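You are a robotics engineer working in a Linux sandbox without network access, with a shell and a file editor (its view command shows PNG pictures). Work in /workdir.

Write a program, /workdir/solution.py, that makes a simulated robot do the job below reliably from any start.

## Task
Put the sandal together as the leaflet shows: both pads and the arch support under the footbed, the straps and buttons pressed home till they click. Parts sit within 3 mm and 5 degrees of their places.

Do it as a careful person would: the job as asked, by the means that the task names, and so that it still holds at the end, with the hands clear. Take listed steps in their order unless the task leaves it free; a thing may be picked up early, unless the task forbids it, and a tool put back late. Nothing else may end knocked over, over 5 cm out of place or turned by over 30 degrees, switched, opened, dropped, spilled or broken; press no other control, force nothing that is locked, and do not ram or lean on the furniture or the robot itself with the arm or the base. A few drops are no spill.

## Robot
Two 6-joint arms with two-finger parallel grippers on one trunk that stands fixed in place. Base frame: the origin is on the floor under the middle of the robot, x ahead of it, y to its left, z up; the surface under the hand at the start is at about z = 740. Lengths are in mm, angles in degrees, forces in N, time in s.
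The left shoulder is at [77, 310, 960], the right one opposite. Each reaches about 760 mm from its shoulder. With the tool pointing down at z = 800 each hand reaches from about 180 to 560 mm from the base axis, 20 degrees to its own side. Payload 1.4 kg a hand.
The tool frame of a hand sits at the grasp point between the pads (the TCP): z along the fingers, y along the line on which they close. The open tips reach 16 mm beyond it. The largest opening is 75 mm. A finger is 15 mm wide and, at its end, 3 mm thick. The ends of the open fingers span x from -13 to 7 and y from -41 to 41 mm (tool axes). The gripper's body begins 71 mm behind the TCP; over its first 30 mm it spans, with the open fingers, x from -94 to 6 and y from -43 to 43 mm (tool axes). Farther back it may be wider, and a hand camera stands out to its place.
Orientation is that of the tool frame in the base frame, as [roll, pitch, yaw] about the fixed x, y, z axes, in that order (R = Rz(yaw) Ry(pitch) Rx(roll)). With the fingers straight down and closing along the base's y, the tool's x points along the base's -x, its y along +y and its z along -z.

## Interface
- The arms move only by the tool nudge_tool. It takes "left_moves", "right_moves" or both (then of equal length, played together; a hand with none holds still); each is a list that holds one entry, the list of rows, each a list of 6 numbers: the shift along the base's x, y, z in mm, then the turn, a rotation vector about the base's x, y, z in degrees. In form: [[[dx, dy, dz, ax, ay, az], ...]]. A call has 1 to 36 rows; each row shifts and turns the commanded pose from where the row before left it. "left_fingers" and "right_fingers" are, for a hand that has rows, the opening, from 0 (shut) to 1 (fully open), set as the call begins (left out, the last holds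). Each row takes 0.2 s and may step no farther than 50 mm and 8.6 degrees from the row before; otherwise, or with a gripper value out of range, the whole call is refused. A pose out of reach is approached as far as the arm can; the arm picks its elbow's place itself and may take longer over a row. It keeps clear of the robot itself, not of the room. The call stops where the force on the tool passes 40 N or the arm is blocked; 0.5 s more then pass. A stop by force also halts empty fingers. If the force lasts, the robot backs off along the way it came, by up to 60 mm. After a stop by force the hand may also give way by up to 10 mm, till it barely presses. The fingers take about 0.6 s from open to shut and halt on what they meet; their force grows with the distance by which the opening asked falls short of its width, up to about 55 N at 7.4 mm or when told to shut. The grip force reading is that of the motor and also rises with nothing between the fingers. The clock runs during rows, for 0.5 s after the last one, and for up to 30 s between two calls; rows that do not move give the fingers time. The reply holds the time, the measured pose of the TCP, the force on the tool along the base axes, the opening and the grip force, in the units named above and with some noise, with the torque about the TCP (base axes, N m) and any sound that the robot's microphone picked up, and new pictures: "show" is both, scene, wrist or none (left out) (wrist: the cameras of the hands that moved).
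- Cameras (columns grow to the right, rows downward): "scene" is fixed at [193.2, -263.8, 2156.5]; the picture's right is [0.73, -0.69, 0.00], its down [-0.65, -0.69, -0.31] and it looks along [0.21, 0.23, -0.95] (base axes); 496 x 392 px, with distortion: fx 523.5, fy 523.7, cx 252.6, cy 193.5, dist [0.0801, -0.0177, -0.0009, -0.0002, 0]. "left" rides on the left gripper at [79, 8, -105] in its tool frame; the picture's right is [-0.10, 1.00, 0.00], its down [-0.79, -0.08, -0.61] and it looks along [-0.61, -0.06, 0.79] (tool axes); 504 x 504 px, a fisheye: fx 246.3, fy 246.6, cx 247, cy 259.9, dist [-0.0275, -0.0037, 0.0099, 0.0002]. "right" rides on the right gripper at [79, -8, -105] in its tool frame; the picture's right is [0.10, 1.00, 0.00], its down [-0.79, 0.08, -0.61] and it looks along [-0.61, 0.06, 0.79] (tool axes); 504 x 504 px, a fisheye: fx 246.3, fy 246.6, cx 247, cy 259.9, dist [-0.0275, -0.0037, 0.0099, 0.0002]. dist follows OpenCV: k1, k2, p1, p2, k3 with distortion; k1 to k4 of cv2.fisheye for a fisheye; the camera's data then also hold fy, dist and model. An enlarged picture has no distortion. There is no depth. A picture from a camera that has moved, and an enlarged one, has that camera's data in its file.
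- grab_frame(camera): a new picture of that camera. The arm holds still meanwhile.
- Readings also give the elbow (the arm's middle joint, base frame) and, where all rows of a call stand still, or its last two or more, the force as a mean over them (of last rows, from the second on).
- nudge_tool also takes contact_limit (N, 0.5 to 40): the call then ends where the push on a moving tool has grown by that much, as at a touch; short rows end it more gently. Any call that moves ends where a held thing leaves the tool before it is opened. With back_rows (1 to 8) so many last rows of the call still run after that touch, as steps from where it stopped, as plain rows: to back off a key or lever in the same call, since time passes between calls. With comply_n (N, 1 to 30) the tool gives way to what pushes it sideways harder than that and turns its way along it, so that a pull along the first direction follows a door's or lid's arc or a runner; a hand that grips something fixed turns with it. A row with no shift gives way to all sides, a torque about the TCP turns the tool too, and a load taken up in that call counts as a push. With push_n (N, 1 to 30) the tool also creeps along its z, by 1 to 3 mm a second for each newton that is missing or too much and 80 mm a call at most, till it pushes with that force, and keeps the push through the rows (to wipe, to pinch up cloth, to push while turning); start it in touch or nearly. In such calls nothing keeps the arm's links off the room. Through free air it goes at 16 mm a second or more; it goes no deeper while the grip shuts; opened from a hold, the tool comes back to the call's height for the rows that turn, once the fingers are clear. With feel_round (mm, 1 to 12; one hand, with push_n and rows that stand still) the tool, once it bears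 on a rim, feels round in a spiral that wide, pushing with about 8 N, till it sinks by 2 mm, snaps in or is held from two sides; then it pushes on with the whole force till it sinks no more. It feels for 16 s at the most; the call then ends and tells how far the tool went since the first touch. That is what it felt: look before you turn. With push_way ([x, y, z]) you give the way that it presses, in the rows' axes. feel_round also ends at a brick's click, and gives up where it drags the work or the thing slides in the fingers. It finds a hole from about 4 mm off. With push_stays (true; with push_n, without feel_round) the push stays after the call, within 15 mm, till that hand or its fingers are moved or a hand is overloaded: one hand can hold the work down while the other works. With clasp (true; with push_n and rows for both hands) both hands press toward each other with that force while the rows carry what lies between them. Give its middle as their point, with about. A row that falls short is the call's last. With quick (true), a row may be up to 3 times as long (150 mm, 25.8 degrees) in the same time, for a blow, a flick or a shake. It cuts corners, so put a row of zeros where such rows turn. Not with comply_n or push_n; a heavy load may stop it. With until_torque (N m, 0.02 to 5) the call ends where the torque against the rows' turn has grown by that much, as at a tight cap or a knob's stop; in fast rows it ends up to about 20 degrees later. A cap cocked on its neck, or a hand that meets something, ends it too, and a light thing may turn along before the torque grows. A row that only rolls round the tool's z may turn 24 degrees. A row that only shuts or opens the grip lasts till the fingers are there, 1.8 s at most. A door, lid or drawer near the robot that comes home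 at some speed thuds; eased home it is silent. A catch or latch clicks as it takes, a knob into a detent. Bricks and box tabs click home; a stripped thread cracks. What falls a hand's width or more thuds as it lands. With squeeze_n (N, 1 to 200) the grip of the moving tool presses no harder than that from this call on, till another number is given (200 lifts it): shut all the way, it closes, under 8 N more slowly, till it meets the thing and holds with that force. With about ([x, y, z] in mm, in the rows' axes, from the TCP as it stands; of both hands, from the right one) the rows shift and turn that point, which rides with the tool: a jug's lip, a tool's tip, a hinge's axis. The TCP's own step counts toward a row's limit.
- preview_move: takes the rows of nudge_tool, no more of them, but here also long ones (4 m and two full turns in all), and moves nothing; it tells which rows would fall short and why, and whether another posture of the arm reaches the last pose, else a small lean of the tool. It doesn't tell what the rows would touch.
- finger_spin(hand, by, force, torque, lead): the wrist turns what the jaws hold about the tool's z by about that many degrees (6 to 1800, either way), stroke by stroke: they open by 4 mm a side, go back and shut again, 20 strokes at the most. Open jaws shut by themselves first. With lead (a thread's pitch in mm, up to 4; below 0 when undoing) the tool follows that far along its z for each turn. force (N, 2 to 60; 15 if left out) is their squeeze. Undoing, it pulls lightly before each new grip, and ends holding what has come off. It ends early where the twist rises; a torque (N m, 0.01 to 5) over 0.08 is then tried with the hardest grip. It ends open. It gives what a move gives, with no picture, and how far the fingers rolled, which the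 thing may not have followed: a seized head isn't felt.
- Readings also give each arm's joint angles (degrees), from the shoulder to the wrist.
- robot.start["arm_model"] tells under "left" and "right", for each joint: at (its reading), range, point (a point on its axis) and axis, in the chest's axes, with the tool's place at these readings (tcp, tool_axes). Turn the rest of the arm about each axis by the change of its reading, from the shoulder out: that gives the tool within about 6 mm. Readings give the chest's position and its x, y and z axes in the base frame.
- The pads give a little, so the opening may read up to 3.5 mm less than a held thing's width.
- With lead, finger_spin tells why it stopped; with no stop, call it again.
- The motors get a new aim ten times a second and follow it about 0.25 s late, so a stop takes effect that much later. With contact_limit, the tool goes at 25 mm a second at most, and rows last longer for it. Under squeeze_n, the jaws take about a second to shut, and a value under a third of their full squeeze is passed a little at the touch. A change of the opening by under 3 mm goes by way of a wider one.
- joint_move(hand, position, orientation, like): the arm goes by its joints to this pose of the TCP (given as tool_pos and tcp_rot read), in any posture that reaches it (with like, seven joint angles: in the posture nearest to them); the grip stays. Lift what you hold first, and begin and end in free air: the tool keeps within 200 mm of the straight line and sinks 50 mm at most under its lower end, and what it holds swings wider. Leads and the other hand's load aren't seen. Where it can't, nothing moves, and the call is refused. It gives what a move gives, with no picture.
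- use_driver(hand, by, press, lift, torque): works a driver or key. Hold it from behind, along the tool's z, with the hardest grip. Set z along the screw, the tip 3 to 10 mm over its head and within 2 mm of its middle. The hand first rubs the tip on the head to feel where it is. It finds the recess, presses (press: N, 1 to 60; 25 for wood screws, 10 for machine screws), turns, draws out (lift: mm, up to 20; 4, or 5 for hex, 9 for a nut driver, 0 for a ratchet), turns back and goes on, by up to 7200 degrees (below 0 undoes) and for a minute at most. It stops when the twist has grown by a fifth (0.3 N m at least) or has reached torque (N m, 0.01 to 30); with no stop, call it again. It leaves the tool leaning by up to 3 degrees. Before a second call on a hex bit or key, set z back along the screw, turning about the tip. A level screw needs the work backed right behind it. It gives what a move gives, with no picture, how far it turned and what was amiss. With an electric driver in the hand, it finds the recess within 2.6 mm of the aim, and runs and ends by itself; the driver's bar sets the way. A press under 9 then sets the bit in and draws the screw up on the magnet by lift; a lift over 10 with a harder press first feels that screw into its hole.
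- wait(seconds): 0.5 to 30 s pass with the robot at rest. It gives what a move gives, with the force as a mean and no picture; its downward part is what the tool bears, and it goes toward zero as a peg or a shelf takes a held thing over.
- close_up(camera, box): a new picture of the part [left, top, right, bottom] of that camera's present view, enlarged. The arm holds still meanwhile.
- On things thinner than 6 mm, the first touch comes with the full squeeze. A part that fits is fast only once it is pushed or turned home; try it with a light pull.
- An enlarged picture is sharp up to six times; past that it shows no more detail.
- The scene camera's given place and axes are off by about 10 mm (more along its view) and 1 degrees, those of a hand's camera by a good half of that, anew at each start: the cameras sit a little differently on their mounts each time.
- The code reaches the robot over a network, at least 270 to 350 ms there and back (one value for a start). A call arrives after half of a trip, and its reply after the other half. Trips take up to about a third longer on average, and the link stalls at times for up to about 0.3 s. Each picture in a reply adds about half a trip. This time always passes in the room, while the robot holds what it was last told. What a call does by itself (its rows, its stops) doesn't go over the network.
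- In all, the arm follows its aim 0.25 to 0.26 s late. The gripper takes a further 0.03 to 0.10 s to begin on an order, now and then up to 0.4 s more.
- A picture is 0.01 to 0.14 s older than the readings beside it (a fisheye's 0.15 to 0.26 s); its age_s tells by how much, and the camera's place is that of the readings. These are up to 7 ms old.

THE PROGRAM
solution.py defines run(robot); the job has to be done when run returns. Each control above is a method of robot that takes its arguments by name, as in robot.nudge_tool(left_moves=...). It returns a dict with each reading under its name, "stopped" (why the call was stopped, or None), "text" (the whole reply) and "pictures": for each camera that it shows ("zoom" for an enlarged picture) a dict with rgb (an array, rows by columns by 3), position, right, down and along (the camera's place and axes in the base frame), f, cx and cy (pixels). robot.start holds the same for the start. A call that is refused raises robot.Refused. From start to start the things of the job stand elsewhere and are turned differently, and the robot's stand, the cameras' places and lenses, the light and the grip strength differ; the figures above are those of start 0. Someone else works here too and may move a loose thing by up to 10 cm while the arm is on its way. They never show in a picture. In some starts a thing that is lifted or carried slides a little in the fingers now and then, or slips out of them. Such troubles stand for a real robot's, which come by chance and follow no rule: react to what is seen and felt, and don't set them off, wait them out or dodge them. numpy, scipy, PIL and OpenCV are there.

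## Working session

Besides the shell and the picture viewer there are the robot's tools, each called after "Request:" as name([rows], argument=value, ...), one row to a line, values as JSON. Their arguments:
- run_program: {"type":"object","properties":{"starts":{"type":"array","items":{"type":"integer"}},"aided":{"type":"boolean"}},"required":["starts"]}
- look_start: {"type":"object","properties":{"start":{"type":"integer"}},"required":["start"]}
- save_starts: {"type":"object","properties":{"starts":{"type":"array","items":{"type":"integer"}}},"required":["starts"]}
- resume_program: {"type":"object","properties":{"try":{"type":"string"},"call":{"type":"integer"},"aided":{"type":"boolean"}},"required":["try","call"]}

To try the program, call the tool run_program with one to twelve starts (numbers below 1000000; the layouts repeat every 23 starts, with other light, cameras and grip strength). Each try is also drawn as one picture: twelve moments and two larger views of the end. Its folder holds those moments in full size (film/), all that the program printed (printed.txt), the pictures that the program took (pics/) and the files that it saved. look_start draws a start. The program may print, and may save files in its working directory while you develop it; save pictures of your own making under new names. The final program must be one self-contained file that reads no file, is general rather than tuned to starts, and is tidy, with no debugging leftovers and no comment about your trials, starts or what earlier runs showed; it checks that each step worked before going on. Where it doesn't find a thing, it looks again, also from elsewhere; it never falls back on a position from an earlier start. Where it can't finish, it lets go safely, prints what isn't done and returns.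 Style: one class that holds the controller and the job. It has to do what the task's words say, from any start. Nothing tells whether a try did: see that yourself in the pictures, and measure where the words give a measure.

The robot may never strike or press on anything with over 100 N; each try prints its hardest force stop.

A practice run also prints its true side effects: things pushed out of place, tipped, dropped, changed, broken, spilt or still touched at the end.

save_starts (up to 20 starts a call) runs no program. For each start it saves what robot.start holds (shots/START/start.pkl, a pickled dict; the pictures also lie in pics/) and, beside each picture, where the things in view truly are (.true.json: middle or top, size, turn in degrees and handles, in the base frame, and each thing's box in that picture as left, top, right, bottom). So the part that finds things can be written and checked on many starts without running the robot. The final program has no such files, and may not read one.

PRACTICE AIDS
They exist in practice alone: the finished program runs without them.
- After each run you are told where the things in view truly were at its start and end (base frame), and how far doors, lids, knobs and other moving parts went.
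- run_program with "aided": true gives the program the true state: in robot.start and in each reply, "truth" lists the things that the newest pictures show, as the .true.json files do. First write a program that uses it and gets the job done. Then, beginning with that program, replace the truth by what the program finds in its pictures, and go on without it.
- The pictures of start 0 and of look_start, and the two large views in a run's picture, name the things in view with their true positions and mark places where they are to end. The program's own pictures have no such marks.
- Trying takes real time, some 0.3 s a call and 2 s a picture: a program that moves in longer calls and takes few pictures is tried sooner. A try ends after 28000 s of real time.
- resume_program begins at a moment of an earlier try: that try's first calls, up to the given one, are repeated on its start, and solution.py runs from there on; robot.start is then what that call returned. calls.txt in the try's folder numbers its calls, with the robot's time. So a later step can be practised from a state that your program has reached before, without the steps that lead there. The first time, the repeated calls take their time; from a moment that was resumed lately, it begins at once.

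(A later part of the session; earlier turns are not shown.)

View /workdir/pics/a.png

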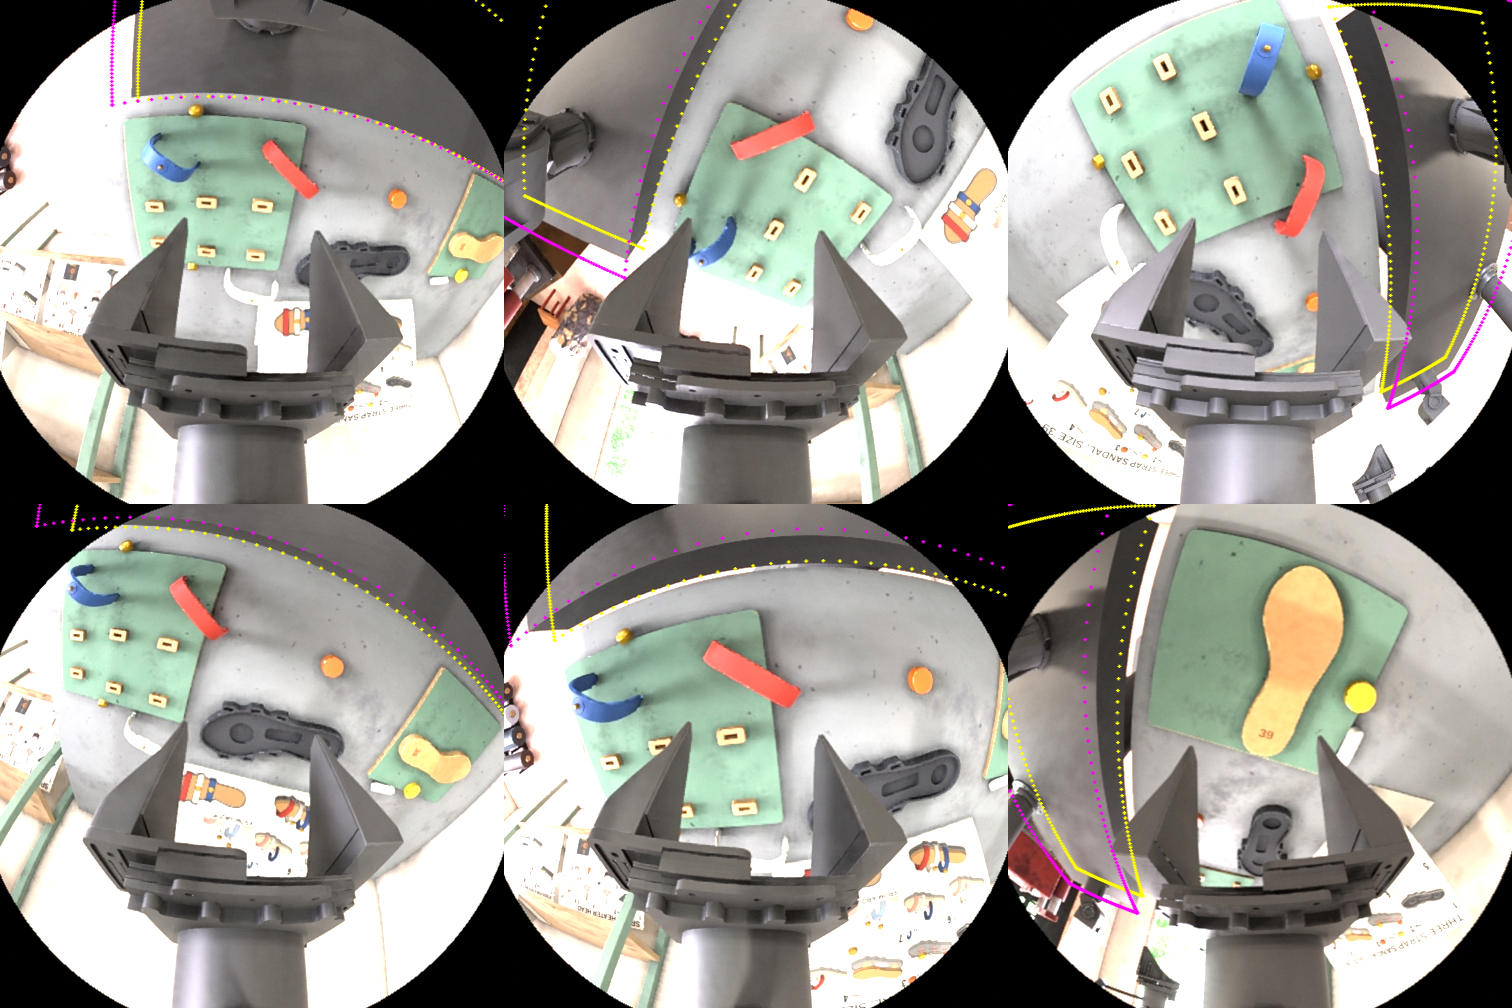

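```bash
cd /workdir; ls; ls src dev runs | head -100; wc -l src/*.py; cat src/10_geom.py src/20_solid.py
```

```text
__pycache__
dev
mont.py
o1.txt
o2.txt
pics
runs
shots
solution.py
src
start0
tab.py
tab2.py
dev:
__pycache__
base.py
chart.py
ex.py
fing.pkl
hook.py
lib.py
m_fing.py
m_kin.py
m_kin2.py
m_kin3.py
m_kin4.py
m_kin5.py
m_out.py
m_strap.py
outlines.txt
params.pkl
shapes.py
sv.py
t1.py
t_cal.py
t_col.py
t_feas.py
t_find.py
t_insp.py
t_lay.py
t_like.py
t_prep.py
t_sur.py

runs:
002_start1
004_start0
005_start0
006_start10
006_start6
006_start7
007_start29
007_start30
007_start33
008_start26
008_start29
008_start3
008_start41
008_start52
008_start6
009_start6
010_start6
011_start100
011_start101
011_start102
011_start103
011_start104
011_start105
011_start106
011_start107
011_start108
011_start109
011_start110
011_start111
012_start115
012_start116
013_start112
013_start113
013_start114
013_start117
013_start118
013_start119
013_start120
013_start121
013_start122
013_start125
013_start129
013_start133

src:
10_geom.py
20_solid.py
30_parts.py
40_arm.py
50_vision.py
60_room.py
70_job.py
  145 src/10_geom.py
  176 src/20_solid.py
  155 src/30_parts.py
  122 src/40_arm.py
  161 src/50_vision.py
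   50 src/60_room.py
  429 src/70_job.py
 1238 total
from types import SimpleNamespace as Record

import cv2
import numpy as np
from scipy.interpolate import CubicSpline
from scipy.linalg import block_diag
from scipy.optimize import least_squares
from scipy.spatial import cKDTree
from scipy.spatial.transform import Rotation

# ---------------------------------------------------------------- rigid motions (mm, degrees)

X, Y, Z = np.eye(3)
HANDS = ("left", "right")
TABLE = 740.0


def unit(v):
    v = np.asarray(v, float)
    return v / (np.linalg.norm(v, axis=-1, keepdims=True) + 1e-12)


def norm(v):
    return float(np.linalg.norm(v))


def shift(vector):
    """The 4x4 shift by a vector. This and the next helpers also take stacks."""
    vector = np.asarray(vector, float)
    T = np.tile(np.eye(4), vector.shape[:-1] + (1, 1))
    T[..., :3, 3] = vector
    return T


def turn(vector):
    """The 4x4 turn about the origin by a rotation vector."""
    vector = np.asarray(vector, float)
    T = shift(vector * 0)
    T[..., :3, :3] = Rotation.from_rotvec(vector.reshape(-1, 3), degrees=True).as_matrix().reshape(vector.shape + (3,))
    return T


def about(axis, degrees):
    return turn(np.multiply.outer(degrees, axis))


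def inv(T):
    out = shift(-np.einsum("...ji,...j->...i", T[..., :3, :3], T[..., :3, 3]))
    out[..., :3, :3] = np.swapaxes(T[..., :3, :3], -1, -2)
    return out


def apply(T, points):
    points = np.asarray(points, float)
    return points @ np.swapaxes(T[..., :3, :3], -1, -2) + (T[..., None, :3, 3] if points.ndim > 1 else T[..., :3, 3])


def moved(T, step):
    """T shifted by step[:3] and turned about its own origin by step[3:], in the outer axes."""
    step = np.asarray(step, float)
    out = turn(step[..., 3:]) @ T
    out[..., :3, 3] = T[..., :3, 3] + step[..., :3]
    return out


def gap(T, start):
    """The step that takes start to T."""
    R = (T @ inv(start))[..., :3, :3]
    turned = Rotation.from_matrix(R.reshape(-1, 3, 3)).as_rotvec(degrees=True).reshape(R.shape[:-1])
    return np.concatenate([T[..., :3, 3] - start[..., :3, 3], turned], -1)


def frame(origin, x, y, z):
    T = shift(origin)
    T[:3, :3] = Rotation.from_matrix(np.array([x, y, z], float).T).as_matrix()
    return T


def raised(T, height):
    return shift(np.multiply.outer(height, Z)) @ T


def angle(a, b):
    return float(np.degrees(np.arccos(np.clip(unit(a) @ unit(b), -1, 1))))


def heading(v):
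    return float(np.degrees(np.arctan2(v[1], v[0])))


def swing(a, b):
    """The shortest turn that takes direction a to direction b."""
    return turn(unit(np.cross(a, b)) * angle(a, b))


def down(yaw=0.0, lean=0.0):
    """A tool that points down, its camera looking toward yaw, its tips leaning that way by lean."""
    return turn(Z * yaw) @ turn(Y * (180 - lean))


# ---------------------------------------------------------------- cameras

def project(cam, points):
    """Pixels of points that are given in the camera's axes."""
    x, y, z = np.atleast_2d(points).T
    k = cam.get("dist")
    if cam.get("model") == "fisheye":
        r = np.hypot(x, y) + 1e-9
        t = np.arctan2(r, z)
        s = t * np.polyval([k[3], k[2], k[1], k[0], 1], t * t) / r
        x, y = x * s, y * s
    else:
        z = np.maximum(z, 1e-3)
        x, y = x / z, y / z
        if k is not None:
            r2 = np.minimum(x * x + y * y, 2.0)
            s = np.polyval([k[4], k[1], k[0], 1], r2)
            x, y = (x * s + 2 * k[2] * x * y + k[3] * (r2 + 2 * x * x),
                    y * s + 2 * k[3] * x * y + k[2] * (r2 + 2 * y * y))
    return np.c_[cam["f"] * x + cam["cx"], cam.get("fy", cam["f"]) * y + cam["cy"]]


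def rays(cam, pixels):
    """Directions, in the camera's axes, in which it sees these pixels."""
    pixels = np.atleast_2d(np.asarray(pixels, float))
    flat = (pixels - [cam["cx"], cam["cy"]]) / cam["f"]
    for _ in range(8):
        out = np.c_[flat, np.ones(len(flat))]
        if cam.get("model") == "fisheye":
            t = np.linalg.norm(flat, axis=1)
            out = np.c_[unit(flat) * np.sin(t)[:, None], np.cos(t)]
        flat = flat + (pixels - project(cam, out)) / cam["f"]
    return unit(out)


def camera_pose(cam):
    return frame(cam["position"], cam["right"], cam["down"], cam["along"])


def sample(image, pixels):
    """Interpolated values of an image at an (n, m, 2) array of pixels."""
    return cv2.remap(image, pixels.astype(np.float32), None, cv2.INTER_LINEAR,
                     borderMode=cv2.BORDER_REPLICATE)


# ---------------------------------------------------------------- solids and their outlines

def loft(rings, caps=(True, True), sign=1, crease=None, recess=False):
    """A skin through rings of equally many points, as vertices, triangles and edges.

    sign tells whether the skin shows more (1) or less (-1) of the part's tint than what lies
    beyond its edges, 2 that it differs in brightness either way, and 0 that it only hides things.
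    A recess begins at its rim and is seen from inside. The edges of ring number crease count
    even where they are no silhouette.
    """
    rings = np.asarray(rings, float)
    r, n = rings.shape[:2]
    V = rings.reshape(-1, 3)
    at = np.arange(r * n).reshape(r, n)
    after = np.roll(at, -1, 1)
    quads = np.stack([at[:-1], after[:-1], after[1:], at[1:]], -1)
    normal = unit(np.cross(V[quads[..., 2]] - V[quads[..., 0]], V[quads[..., 3]] - V[quads[..., 1]]))
    middle = V[quads].mean(2)
    ends = [unit(np.cross(V[at[k]], V[after[k]]).sum(0)) for k in (0, -1)]
    along = np.sign(ends[0] @ (rings[1].mean(0) - rings[0].mean(0))) or 1.0
    side = -along if recess else along
    first = np.tile(-ends[0] * along, (1, n, 1))
    last = np.tile(ends[1] * side, (1, n, 1))
    normals = np.concatenate([first, normal * side, last])
    inward = [rings[k] + np.cross(ends[k], V[after[k]] - rings[k]) * s for k, s in ((0, 1 - 2 * recess), (-1, 1))]
    middles = np.concatenate([inward[0][None], middle, inward[1][None]])

    def pairs(faces):
        return np.concatenate([np.stack([faces[:-1], faces[1:]], 2).reshape(-1, 2, 3),
                               np.stack([np.roll(faces[1:-1], 1, 1), faces[1:-1]], 2).reshape(-1, 2, 3)])

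    edges = np.concatenate([np.stack([at, after], -1).reshape(-1, 2), np.stack([at[:-1], at[1:]], -1).reshape(-1, 2)])
    way = unit(V[edges[:, 1]] - V[edges[:, 0]])[:, None]
    into = pairs(middles) - V[edges[:, :1]]
    into = unit(into - way * (into * way).sum(-1, keepdims=True))
    quads = quads.reshape(-1, 4)
    triangles = [quads[:, :3], quads[:, [0, 2, 3]]]
    i = np.arange(n // 2)
    for k, cap in zip((0, -1), caps):
        if cap and not recess:
            triangles += [at[k][np.c_[i, i + 1, n - 1 - i]], at[k][np.c_[i + 1, n - 2 - i, n - 1 - i]]]
    creased = np.zeros(len(edges), bool)
    if crease is not None:
        creased[at[crease]] = True
    signs = np.full(len(edges), sign)
    if recess:
        signs[(r - 1) * n:] = 0
    return Record(V=V, triangles=np.concatenate(triangles), edges=edges, normals=pairs(normals), into=into,
                  crease=creased, sign=signs)


def joined(shapes):
    first = np.cumsum([0] + [len(shape.V) for shape in shapes])
    return Record(**{key: np.concatenate([getattr(shape, key) + k if key in ("triangles", "edges") else getattr(shape, key)
                                          for shape, k in zip(shapes, first)]) for key in vars(shapes[0])})


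def solid(tint, *lofts):
    """Lofts joined to a shape of one tint, which weighs the logarithms of red, green and blue."""
    shape = joined(lofts)
    shape.tint = np.tile(np.float32(tint), (len(shape.edges), 1))
    return shape


def placed(T, shape):
    R = T[:3, :3].T
    return Record(**{**vars(shape), "V": apply(T, shape.V), "normals": shape.normals @ R, "into": shape.into @ R})


def prism(outline, levels, **options):
    """A loft of a counter-clockwise outline, drawn in by inset at each (z, inset) of levels."""
    ahead = unit(np.roll(outline, -1, 0) - outline)
    both = ahead + np.roll(ahead, 1, 0)
    inward = both[:, ::-1] * [-1, 1] / (both * ahead).sum(1, keepdims=True)
    return loft([np.c_[outline + inward * inset, np.full(len(outline), z)] for z, inset in levels], **options)


def circle(radius, centre=(0, 0), n=32):
    a = np.arange(n) * 2 * np.pi / n
    return np.c_[np.cos(a), np.sin(a)] * radius + centre


def oblong(length, width, radius=0.0, centre=(0, 0)):
    corners = np.array([(1, 1), (-1, 1), (-1, -1), (1, -1)]) * (np.array([length, width]) / 2 - radius)
    a = np.radians(np.arange(4)[:, None] * 90 + np.linspace(0, 90, 6 if radius else 1))
    return (corners[:, None] + radius * np.stack([np.cos(a), np.sin(a)], -1)).reshape(-1, 2) + centre


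def smooth(points, pieces):
    """A closed spline through points."""
    points = np.vstack([points, points[:1]])
    s = np.r_[0, np.cumsum(np.linalg.norm(np.diff(points, axis=0), axis=1) ** 0.5)]
    at = np.interp(np.arange((len(s) - 1) * pieces) / pieces, np.arange(len(s)), s)
    return CubicSpline(s, points, bc_type="periodic")(at)


def skin(shape, spacing=1.3):
    """Points spread evenly over a shape, in random order."""
    chance = np.random.default_rng(0)
    corners = shape.V[shape.triangles]
    area = np.linalg.norm(np.cross(corners[:, 1] - corners[:, 0], corners[:, 2] - corners[:, 0]), axis=1) / 2
    picked = chance.choice(len(area), min(int(area.sum() / spacing ** 2), 30000), p=area / area.sum())
    return np.einsum("nk,nkj->nj", chance.dirichlet([1, 1, 1], len(picked)), corners[picked])


def hidden(points, triangles, margin=0.8):
    """Which points lie behind one of the triangles; all is given in a camera's axes."""
    out = np.zeros(len(points), bool)
    triangles = triangles[(triangles[..., 2] > 5).all(1)]
    flat = triangles[..., :2] / triangles[..., 2:]
    p = points[:, :2] / np.maximum(points[:, 2:], 1)
    low, high = flat.min(1), flat.max(1)
    i, j = np.nonzero((p[:, :1] >= low[:, 0]) & (p[:, :1] <= high[:, 0]) & (p[:, 1:] >= low[:, 1]) & (p[:, 1:] <= high[:, 1]))
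    d = flat[j] - p[i, None]
    w = d[:, [1, 2, 0], 0] * d[:, [2, 0, 1], 1] - d[:, [1, 2, 0], 1] * d[:, [2, 0, 1], 0]
    w = w / (w.sum(1, keepdims=True) + 1e-15)
    nearness = (w / triangles[j, :, 2]).sum(1)
    out[i[(w > 0).all(1) & (nearness * (points[i, 2] - margin) > 1)]] = True
    return out


def contour(shape, T, view, count=260):
    """Points on the visible edges of a shape whose pose is T in the axes of the view's camera."""
    a, b = shape.V[shape.edges[:, 0]], shape.V[shape.edges[:, 1]]
    front = (shape.normals * (inv(T)[:3, 3] - a)[:, None]).sum(-1) > 0
    e = np.flatnonzero(((front[:, 0] != front[:, 1]) | (shape.crease & front.all(1))) & (shape.sign != 0))
    size = np.array(view.cam["rgb"].shape[1::-1])
    ends = [np.clip(project(view.cam, apply(T, p[e])), 0, size) for p in (a, b)]
    run = np.r_[0, np.cumsum(np.linalg.norm(ends[0] - ends[1], axis=1))]
    s = np.arange(0.7, run[-1], max(1.5, run[-1] / count))
    k = np.searchsorted(run, s) - 1
    t, e = ((s - run[k]) / (run[k + 1] - run[k]))[:, None], e[k]
    P = a[e] + t * (b[e] - a[e])
    seen = apply(T, P)
    u = project(view.cam, seen)
    along = unit(project(view.cam, apply(T, P + 0.1 * unit(b[e] - a[e]))) - u)
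    inside = project(view.cam, apply(T, P + 0.1 * shape.into[e, 1 - front[e, 0]])) - u
    n = along[:, ::-1] * [1, -1]
    n *= -np.sign((n * inside).sum(1, keepdims=True))
    keep = (u > 3).all(1) & (u < size - 4).all(1) & (seen[:, 2] > 10)
    if keep.any():
        beside = rays(view.cam, u + n * view.cam["f"] * 0.25 / np.maximum(seen[:, 2:], 10))
        keep &= ~hidden(beside * np.linalg.norm(seen, axis=1, keepdims=True), apply(T, shape.V)[shape.triangles])
        for other in view.blockers:
            keep &= ~hidden(seen, other, 0.3)
        if view.mask is not None:
            col, row = np.clip(u, 0, size - 1).astype(int).T
            keep &= view.mask[row, col] == 0
    return Record(P=P[keep], u=u[keep], n=n[keep], sign=shape.sign[e][keep], tint=shape.tint[e][keep])


def find_edges(view, outline, reach):
    """How far out along each normal the picture has the edge, and how clear that is (0 to 1)."""
    s = np.arange(-reach - 3, reach + 3.1, 0.5)
    along = outline.n[:, ::-1] * [1, -1]
    line = outline.u[:, None] + outline.n[:, None] * s[:, None]
    rgb = np.mean([sample(view.rgb, line + along[:, None] * d) for d in (-1, 0, 1)], 0)
    change = np.log((rgb[:, 4:-8] + 6) / (rgb[:, 8:-4] + 6))
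    fall, sign = (change * outline.tint[:, None]).sum(-1), outline.sign[:, None]
    fall = np.where(sign == 2, np.abs(change.mean(-1)), fall * sign)
    fall = np.minimum(fall, 0.35 + 0.3 * fall)
    best = np.argmax(fall * (1 - 0.6 * (s[6:-6] / (reach + 0.5)) ** 2), 1)
    rows = np.arange(len(best))[:, None]
    near = rgb[rows, best[:, None] + np.arange(13)]
    mix = (near * (near[:, 1:4].mean(1) - near[:, 9:12].mean(1))[:, None]).sum(-1)
    slope = np.maximum(mix[:, 2:-4] - mix[:, 4:-2], 0)
    slope = np.maximum(slope - 0.4 * slope.max(1, keepdims=True), 1e-9)
    offset = s[best + 6] + (slope * np.arange(-1.5, 1.6, 0.5)).sum(1) / slope.sum(1)
    return offset, np.clip((fall[rows[:, 0], best] - 0.03) / 0.15, 0, 1)


def make_view(cam, pose, blockers=(), mask=None):
    """A picture with its camera's pose, and what hides things in it (triangles or a mask)."""
    return Record(cam=cam, pose=pose, rgb=cam["rgb"], blockers=list(blockers), mask=mask)
```

```bash
cd /workdir; cat src/30_parts.py src/40_arm.py
```

```text
# ---------------------------------------------------------------- the parts and what stands about them

# A part's origin lies in the middle of its underside. The outsole's x axis points to the toe.
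SOLE_EDGE = smooth([
    (-131.9, 0.6), (-130.5, -10.1), (-125.8, -20.3), (-116.6, -29.6), (-103.9, -35.0), (-89.0, -37.7),
    (-71.6, -38.5), (-51.9, -38.4), (-32.1, -39.1), (-22.2, -40.8), (-17.9, -45.3), (-16.2, -49.8),
    (-13.0, -52.0), (3.6, -51.9), (7.2, -50.2), (12.3, -47.4), (19.6, -48.1), (24.9, -51.2), (27.8, -56.5),
    (30.7, -58.2), (47.2, -58.4), (50.6, -56.9), (54.1, -52.6), (61.6, -50.3), (67.8, -50.5), (71.6, -52.9),
    (75.2, -54.4), (92.4, -54.3), (94.7, -52.0), (95.6, -40.9), (100.1, -34.9), (111.3, -26.0), (122.5, -14.2),
    (129.1, -2.5), (131.1, 8.0), (129.7, 18.0), (123.8, 28.6), (112.2, 38.5), (100.9, 44.9), (96.5, 49.1),
    (94.8, 55.4), (91.8, 58.0), (75.5, 57.9), (71.8, 56.3), (67.4, 52.2), (60.1, 51.0), (54.1, 51.9),
    (50.2, 55.2), (46.6, 56.1), (29.9, 55.9), (27.3, 52.3), (27.0, 43.5), (22.7, 37.2), (16.5, 34.2),
    (11.1, 33.5), (7.0, 35.2), (3.2, 36.4), (-13.6, 36.4), (-16.1, 34.4), (-18.5, 29.9), (-23.0, 26.6),
    (-29.0, 25.7), (-41.2, 28.4), (-56.1, 31.7), (-71.0, 34.8), (-85.7, 36.3), (-99.2, 35.5), (-110.3, 32.9),
    (-119.6, 27.4), (-126.5, 19.5), (-130.5, 10.5)], 2)
CAVITY_EDGE = smooth([
    (-127.3, 0.6), (-126.1, -9.2), (-121.0, -19.4), (-110.0, -28.2), (-91.4, -33.0), (-71.6, -34.2),
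    (-51.8, -34.1), (-32.1, -34.9), (-17.3, -36.2), (-0.1, -39.4), (17.2, -43.1), (34.5, -46.2), (51.7, -47.1),
    (69.0, -44.2), (86.5, -37.6), (103.6, -26.6), (118.4, -12.1), (126.9, 8.0), (119.7, 26.5), (104.6, 37.9),
    (87.4, 44.5), (70.0, 46.7), (52.6, 45.5), (35.5, 39.0), (17.9, 29.8), (0.4, 23.4), (-16.7, 20.4),
    (-31.5, 21.7), (-51.3, 26.2), (-71.0, 30.3), (-90.7, 31.9), (-108.9, 28.6), (-119.6, 21.3), (-125.5, 11.5)], 3)
HEEL_POCKET, BALL_POCKET, ARCH_POCKET = (-89.4, 0.1), (57.2, 0.1), (-16.6, -7.9)
TOE_SLOTS, MIDDLE_SLOTS, INSTEP_SLOTS = (83.1, 1.7, 100), (39.2, -1.1, 102), (-4.7, -7.7, 76)  # x, y, span
POCKET_FLOOR, SLOT_FLOOR, CAVITY_FLOOR, RIM = 4.0, 9.0, 11.0, 19.0
BOARD_TOP, SOCKET_TOP = TABLE + 9, TABLE + 20
BRIGHT, YELLOWISH, REDDISH, BLUISH = (1 / 3, 1 / 3, 1 / 3), (0.5, 0.5, -1), (1, -0.6, -0.4), (-1, 0, 1)
WARM, GREENISH, WHITISH = (1, 0, -1), (-0.75, 1.5, -0.75), (0, 0, 1)
LEEWAY = 10.0  # by which the fingers open wider than a part
PAD_MIDDLE = np.array([1.0, 0, 10])
LEANS = np.arange(-37.5, 38, 7.5)
ALL_ROUND = np.arange(-180, 180, 7.5)


def grips(place, leans, width, seating, sides=(0,), depth=0.0):
    """Grips that close along the y axis of the frame place and come down its z axis, leaning.

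    Each is the tool's pose on the part, the part's width there, and the cost of seating the part so held.
    """
    return [(place @ about(Z, side) @ about(Y, 180 - lean) @ shift(depth * Z - PAD_MIDDLE), width,
             seating + (lean / 20) ** 2) for side in sides for lean in leans]


def apart(points, holds):
    """Those holds in which the opened hand keeps clear of the part's own points."""
    tree = cKDTree(points)
    return [(T, width, cost) for T, width, cost in holds
            if min(tree.query(apply(T @ shift(-Z * back), HAND + OPENS * (width + LEEWAY)), distance_upper_bound=5)[0].min()
                   for back in (0, 6, 15)) > 3]


def make_part(name, colour, shape, folds=1, holds=(), seat=(0, 0, 0), rests=(0,), bulk=None, **more):
    """folds tells the symmetry about z, and rests by which turns about y the part may lie."""
    points = skin(bulk or shape)
    turns = about(Y, np.array(rests, float))
    middle = (points.min(0) + points.max(0)) / 2
    lying = [shift(np.r_[-apply(T, middle)[:2], -apply(T, shape.V)[:, 2].min()]) @ T for T in turns]
    holds = [hold for hold in holds if hold[2] < np.inf] + apart(points, [hold for hold in holds if hold[2] == np.inf])
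    poses, widths, seating = (np.array(column) for column in zip(*holds)) if holds else (None,) * 3
    return Record(name=name, colour=colour, shape=shape, skin=points, middle=middle, rests=np.array(lying),
                  radius=np.linalg.norm(points - middle, axis=1).max(), folds=about(Z, np.arange(folds) * 360 / folds),
                  grips=poses, widths=widths, seating=seating, seat=shift(seat), pose=None, seated=False,
                  **{"clicks": False, "carrier": None, **more})


def make_outsole():
    lofts = [prism(SOLE_EDGE, [(0, 0), (RIM - 1.8, 0), (RIM, 1.8)], caps=(False, False), sign=-1),
             prism(CAVITY_EDGE, [(RIM, -1.8), (RIM - 1.8, 0), (CAVITY_FLOOR, 0)], recess=True, crease=1)]
    for edge in circle(17.6, HEEL_POCKET), circle(21.6, BALL_POCKET), oblong(67.2, 23.4, 8.1, ARCH_POCKET):
        lofts.append(prism(edge, [(CAVITY_FLOOR, 0), (POCKET_FLOOR, 0)], recess=True, crease=0))
    for x, y, span in TOE_SLOTS, MIDDLE_SLOTS, INSTEP_SLOTS:
        lofts += [prism(oblong(14.8, 4.9, 0, (x, y + side * span / 2)), [(RIM, -1.7), (RIM - 1.7, 0), (SLOT_FLOOR, 0)],
                        recess=True, crease=1) for side in (-1, 1)]
    waist = grips(shift((-33, -6.5, 11)) @ about(Z, -6), LEANS, 65.5, 0, (0, 180))
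    return make_part("outsole", "black", solid(BRIGHT, *lofts), 1, waist,
                     bulk=joined([prism(SOLE_EDGE, [(0, 0), (CAVITY_FLOOR, 0)]), *lofts[:2]]))


def make_pad(name, colour, tint, radius, pocket):
    shape = solid(tint, prism(circle(radius), [(0, 1), (1, 0), (12.5, 0), (14, 1.5)]))
    return make_part(name, colour, shape, 24, grips(shift(Z * 12), LEANS, 2 * radius, 0), (*pocket, POCKET_FLOOR))


def make_arch():
    shape = solid(WHITISH, prism(oblong(66, 22, 7.5), [(0, 1), (1, 0), (12.5, 0), (14, 1.5)]))
    holds = grips(shift(Z * 12), LEANS, 22, 0) + grips(shift(Z * 12) @ about(Z, 90), LEANS, 66, 6)
    return make_part("arch support", "white", shape, 2, holds, (*ARCH_POCKET, POCKET_FLOOR))


def make_footbed():
    shape = solid(WARM, prism(CAVITY_EDGE, [(0, 1.8), (1, 0.8), (16.4, 0.8), (18, 2.4)]))
    waist = grips(shift((-24, -7.4, 13)) @ about(Z, -4.8), LEANS, 54.2, 0, (0, 180))
    return make_part("footbed", "tan", shape, 1, waist, (0, 0, CAVITY_FLOOR))


def make_strap(name, colour, tint, slots, height, stud):
    """A band on two tabs, whose centre line is a superellipse that reaches this height."""
    half = slots[2] / 2
    a = np.linspace(0, np.pi / 2, 300)
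    line = np.vstack([(half, 10), np.c_[half * np.cos(a) ** 0.685, 15 + (height - 15) * np.sin(a) ** 0.685]])
    run = np.r_[0, np.cumsum(np.linalg.norm(np.diff(line, axis=0), axis=1))]
    line = np.column_stack([np.interp(np.linspace(0, run[-1], 13), run, column) for column in line.T])
    line = np.vstack([line, line[-2::-1] * [-1, 1]])
    normal = unit(np.gradient(line, axis=0))[:, ::-1] * [1, -1]
    normal[[0, -1]] = (1, 0), (-1, 0)
    outer = line + normal * 2.5
    inner = line - normal * (2.5 + 3.5 * np.maximum(0, 1 - np.abs(line[:, :1]) / 25))
    rings = [[(x, *p) for x, p in ((10, o), (11, o - n), (11, i + n), (10, i), (-10, i), (-11, i + n), (-11, o - n), (-10, o))]
             for o, i, n in zip(outer, inner, normal)]
    lofts = [loft(rings)] + [prism(oblong(14, 4, 0, (0, y)), [(0, 1.2), (1.2, 0), (10, 0)], caps=(True, False))
                             for y in (-half, half)]
    shape = solid(tint, *lofts)
    if stud:
        post = prism(circle(2.7, n=12), [(height + 2.5, 0), (height + 7.8, 0), (height + 9, 1.2)])
        shape = joined([shape, solid(YELLOWISH, post)])
    holds = grips(shift(Z * (height - 1.7)) @ about(Z, 90), LEANS, 22, 0, depth=5)
    for k in 2, 4, 6, 8:
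        across = np.r_[0, normal[k]]
        place = frame((0, *line[k]), np.cross(across, X), across, X)
        holds += grips(place, ALL_ROUND[::1 if k < 5 else 2], 5, np.inf, (0, 180))
    return make_part(name, colour, shape, 2, holds, (*slots[:2], SLOT_FLOOR),
                     (0, 90) if stud else (0, 90, 180), clicks=True, crown=height + 2.5)


def make_button(strap):
    shape = solid(YELLOWISH, prism(circle(10), [(0, 0), (8, 0), (9.4, 0.9), (10.4, 2.3), (11.5, 5.5), (12, 9)]),
                  prism(circle(3.2, n=16), [(0, -1.1), (1.1, 0)], recess=True, crease=0, sign=2))
    holds = [(T, width, cost if cost < 7 else np.inf) for T, width, cost in grips(shift(Z * 8), ALL_ROUND, 20, 0)]
    return make_part(f"button of the {strap.name}", "brass", shape, 24, holds, strap.seat[:3, 3] + Z * strap.crown,
                     (0, 90, 180), clicks=True, carrier=strap)


def make_steps():
    """The parts that go into the outsole, in the order of the leaflet."""
    middle = make_strap("middle strap", "white", WHITISH, MIDDLE_SLOTS, 63.2, True)
    instep = make_strap("instep strap", "blue", BLUISH, INSTEP_SLOTS, 77.5, True)
    return [make_pad("heel pad", "orange", WARM, 17, HEEL_POCKET), make_arch(),
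            make_pad("ball pad", "yellow", YELLOWISH, 21, BALL_POCKET), make_footbed(),
            make_strap("toe strap", "red", REDDISH, TOE_SLOTS, 50.1, False), middle, instep,
            make_button(middle), make_button(instep)]


def make_board():
    """The green top of a board."""
    return make_part("board", "green", solid(GREENISH, prism(oblong(280, 280), [(-0.05, 0), (0, 0)])), 4)


def make_leaflet():
    """An A3 sheet that leans back from its lower edge, along x."""
    sheet = loft([[(x + back, y, z) for x, y, z in ((0, -210, 0), (0, 210, 0), (135, 210, 265), (135, -210, 265))]
                  for back in (0, 1)])
    side = np.linspace((5, 200, 6), (75, 200, 143), 8)
    return make_part("leaflet", "white", solid(BRIGHT, sheet),
                     border=np.vstack([np.linspace(side[0] * [1, -1, 1], side[0], 40), side, side * [1, -1, 1]]))


# ---------------------------------------------------------------- the arms

# An arm has the joints: azimuth, shoulder, elbow, wrist pitch, wrist side and roll.
AXES = np.array([Z, Y, Y, Y, X, Z])
LINKS = np.array([(0, 0, 0), (20, 0, 0), (0, 0, 264), (0, 0, 252.2), (0, 0, 73.7), (0, 0, 0), (43.9, 0, 166.8)])
LOW = np.array([-120, -60, 12, -74.2, -70, -118])
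HIGH = np.array([120, 118, 155, 101.8, 70, 118])
FRICTION = np.array([0.12, 0.28, 0.28, 0.42, 0.36, 0.4])

# An arm's errors, usual values and spreads: joint offsets, sag, pose of the base, place of the tool.
USUAL_ERRORS = np.r_[0, 0, 0, 0, 0, 0, 0, 0.13, 0.02, 0.72, 1.47, 0.28, 0, 0, -1, 0, -0.85, 0, 0, 0.3, -1.9]
ERROR_SPREAD = np.r_[0.8, 0.8, 1.1, 1.5, 2, 2.5, 0.01, 0.1, 0.15, 0.25, 0.3, 0.3, 5, 4, 2.5, 0.3, 0.3, 0.2, 0.7, 0.7, 1]


def chain(q):
    """The frames of the six joints and of the tool, in the axes of the arm's base."""
    q = np.asarray(q, float)
    frames = [np.eye(4)]
    for k in range(6):
        frames.append(frames[-1] @ shift(LINKS[k]) @ about(AXES[k], q[..., k]))
    return np.stack(frames[1:] + [frames[-1] @ shift(LINKS[6])], -3)


def joints_at(T):
    """The joint angles for a tool pose in the axes of the arm's base; out of reach, the elbow is straight."""
    x, y, z = np.moveaxis(apply(T, -LINKS[6]), -1, 0)
    azimuth = np.arctan2(y, x)
    c, s = np.cos(azimuth)[..., None], np.sin(azimuth)[..., None]
    out, across = c * T[..., 0, :3] + s * T[..., 1, :3], c * T[..., 1, :3] - s * T[..., 0, :3]
    pitch = np.arctan2(out[..., 2], T[..., 2, 2]) % (2 * np.pi)
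    upper, fore, wrist = LINKS[2:5, 2]
    r, z = np.hypot(x, y) - LINKS[1, 0] - wrist * np.sin(pitch), z - wrist * np.cos(pitch)
    elbow = np.arccos(np.clip((r * r + z * z - upper ** 2 - fore ** 2) / (2 * upper * fore), -1, 1))
    shoulder = np.arctan2(r, z) - np.arctan2(fore * np.sin(elbow), upper + fore * np.cos(elbow))
    return np.degrees(np.stack([azimuth, shoulder, elbow, pitch - shoulder - elbow,
                                -np.arcsin(np.clip(across[..., 2], -1, 1)),
                                np.arctan2(across[..., 0], across[..., 1])], -1))


def strain(q):
    """A cost that grows toward the joints' limits and is infinite past them."""
    spare = np.minimum(q - LOW, HIGH - q)
    return np.where(spare.min(-1) > 1, (np.maximum(0, 1 - spare / [15, 15, 25, 15, 15, 20]) ** 2).sum(-1) * 6, np.inf)


def deflection(q, errors):
    """How far the true joint angles lie from those read: a constant and a sag under the hand's weight."""
    frames = chain(q)
    lever = apply(frames[..., 6, :, :], (-30, 0, -110))[..., None, :] - frames[..., :6, :3, 3]
    axes = np.einsum("...kij,kj->...ki", frames[..., :6, :3, :3], AXES)
    return errors[..., :6] + errors[..., 6:12] * np.cross(lever, axes)[..., 2] / 100


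def true_tool(base, q, errors):
    return moved(base, errors[..., 12:18]) @ chain(q + deflection(q, errors))[..., 6, :, :] @ shift(errors[..., 18:])


# ---------------------------------------------------------------- the hands (tool axes)

# Sections of a finger: z, x toward the camera, x away from it, and y of the outer and inner face past the opening.
FINGER = np.array([(16, 2.7, -1.2, 2.7, 0), (14.15, 7.3, -3.7, 2.2, -0.3), (8, 7.6, -9.5, 3.25, -0.3),
                   (0, 7.6, -16.3, 4.6, -0.3), (-8, 7.5, -23.4, 6.1, 0.1), (-16, 8, -30.5, 7.75, 0.6),
                   (-26, 8, -41, 12, 1), (-38, 8.1, -52, 16.9, 1.4), (-50, 9.5, -66, 21.5, 2)])
CAMERA_AT = np.array([79.2, 7.9, -104.8])
FULL_OPENING = 75.0


def finger_rings(width):
    return np.array([[[(x, side * (width / 2 + y), z) for x, y in ((near, inner), (near, outer), (far, (inner + outer) / 2), (far, inner))]
                      for z, near, far, outer, inner in FINGER] for side in (1, -1)])


def finger_shape(width):
    shape = solid(BRIGHT, *(loft(rings, sign=-1) for rings in finger_rings(width)))
    x, _, z = shape.V[shape.edges].min(1).T
    shape.sign[(z < -45) | ((z < -20) & (x < -20))] = 0
    return shape


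def box(low, high, spacing):
    """Points on the surface of a box."""
    axes = [np.linspace(a, b, max(2, round((b - a) / spacing) + 1)) for a, b in zip(low, high)]
    points = np.stack(np.meshgrid(*axes), -1).reshape(-1, 3)
    return points[((points == low) | (points == high)).any(1)]


def ball(radius):
    """Points on a sphere."""
    return unit(box((-1, -1, -1), (1, 1, 1), 1)) * radius


def hand_pieces(width):
    """Convex clouds of points that cover a hand: finger tips and roots, body, motor and camera."""
    rings = finger_rings(width)
    foot = np.array([(x, width / 2 + y, z) for x in (-96, 9) for y in (0, 27) for z in (-54, -68)])
    lens = [(x, y, z) for x, z in ((72, -112), (87, -99), (105, -116), (90, -130)) for y in (-20, 0, 20)]
    return [*rings[:, :6].reshape(2, -1, 3), *rings[:, 5:].reshape(2, -1, 3), foot, foot * [1, -1, 1],
            box((-94, -45, -95), (8, 45, -62), 30), box((-76, -30, -170), (-12, 30, -95), 30), np.array(lens)]


def hand_points():
    """Points on a shut hand, and which way each goes as it opens."""
    rings = finger_rings(0)[0]
    between = [(rings[k] + rings[k + 1]) / 2 for k in range(2, 8)]
    flanks = [(rings[k, [0, 1]] + rings[k, [3, 2]]) / 2 for k in range(3, 9)]
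    finger = np.vstack([*rings, *between, *flanks, box((-96, 0, -56), (9, 27, -54), 22)[::2]])
    body = np.vstack([box((-94, -45, -95), (8, 45, -62), 24), *hand_pieces(0)[-2:]])
    return np.vstack([finger, finger * [1, -1, 1], body]), np.repeat([Y, -Y, 0 * Y], [len(finger)] * 2 + [len(body)], 0) / 2


def arm_balls(frames):
    """The middles of balls that cover an arm from the shoulder to the wrist."""
    shoulder, elbow, wrist, middle = (frames[..., k, None, :3, 3] for k in (1, 2, 3, 4))
    t = np.linspace(0, 1, 6)[:-1, None]
    return np.concatenate([shoulder + (elbow - shoulder) * t, elbow + (wrist - elbow) * t, wrist, middle], -2)


HAND, OPENS = hand_points()
ARM_RADIUS = 48
CHEST = np.array([(-100, -450, -150), (160, 450, -85)])  # the plate that bears the arms, from the chest's origin
```

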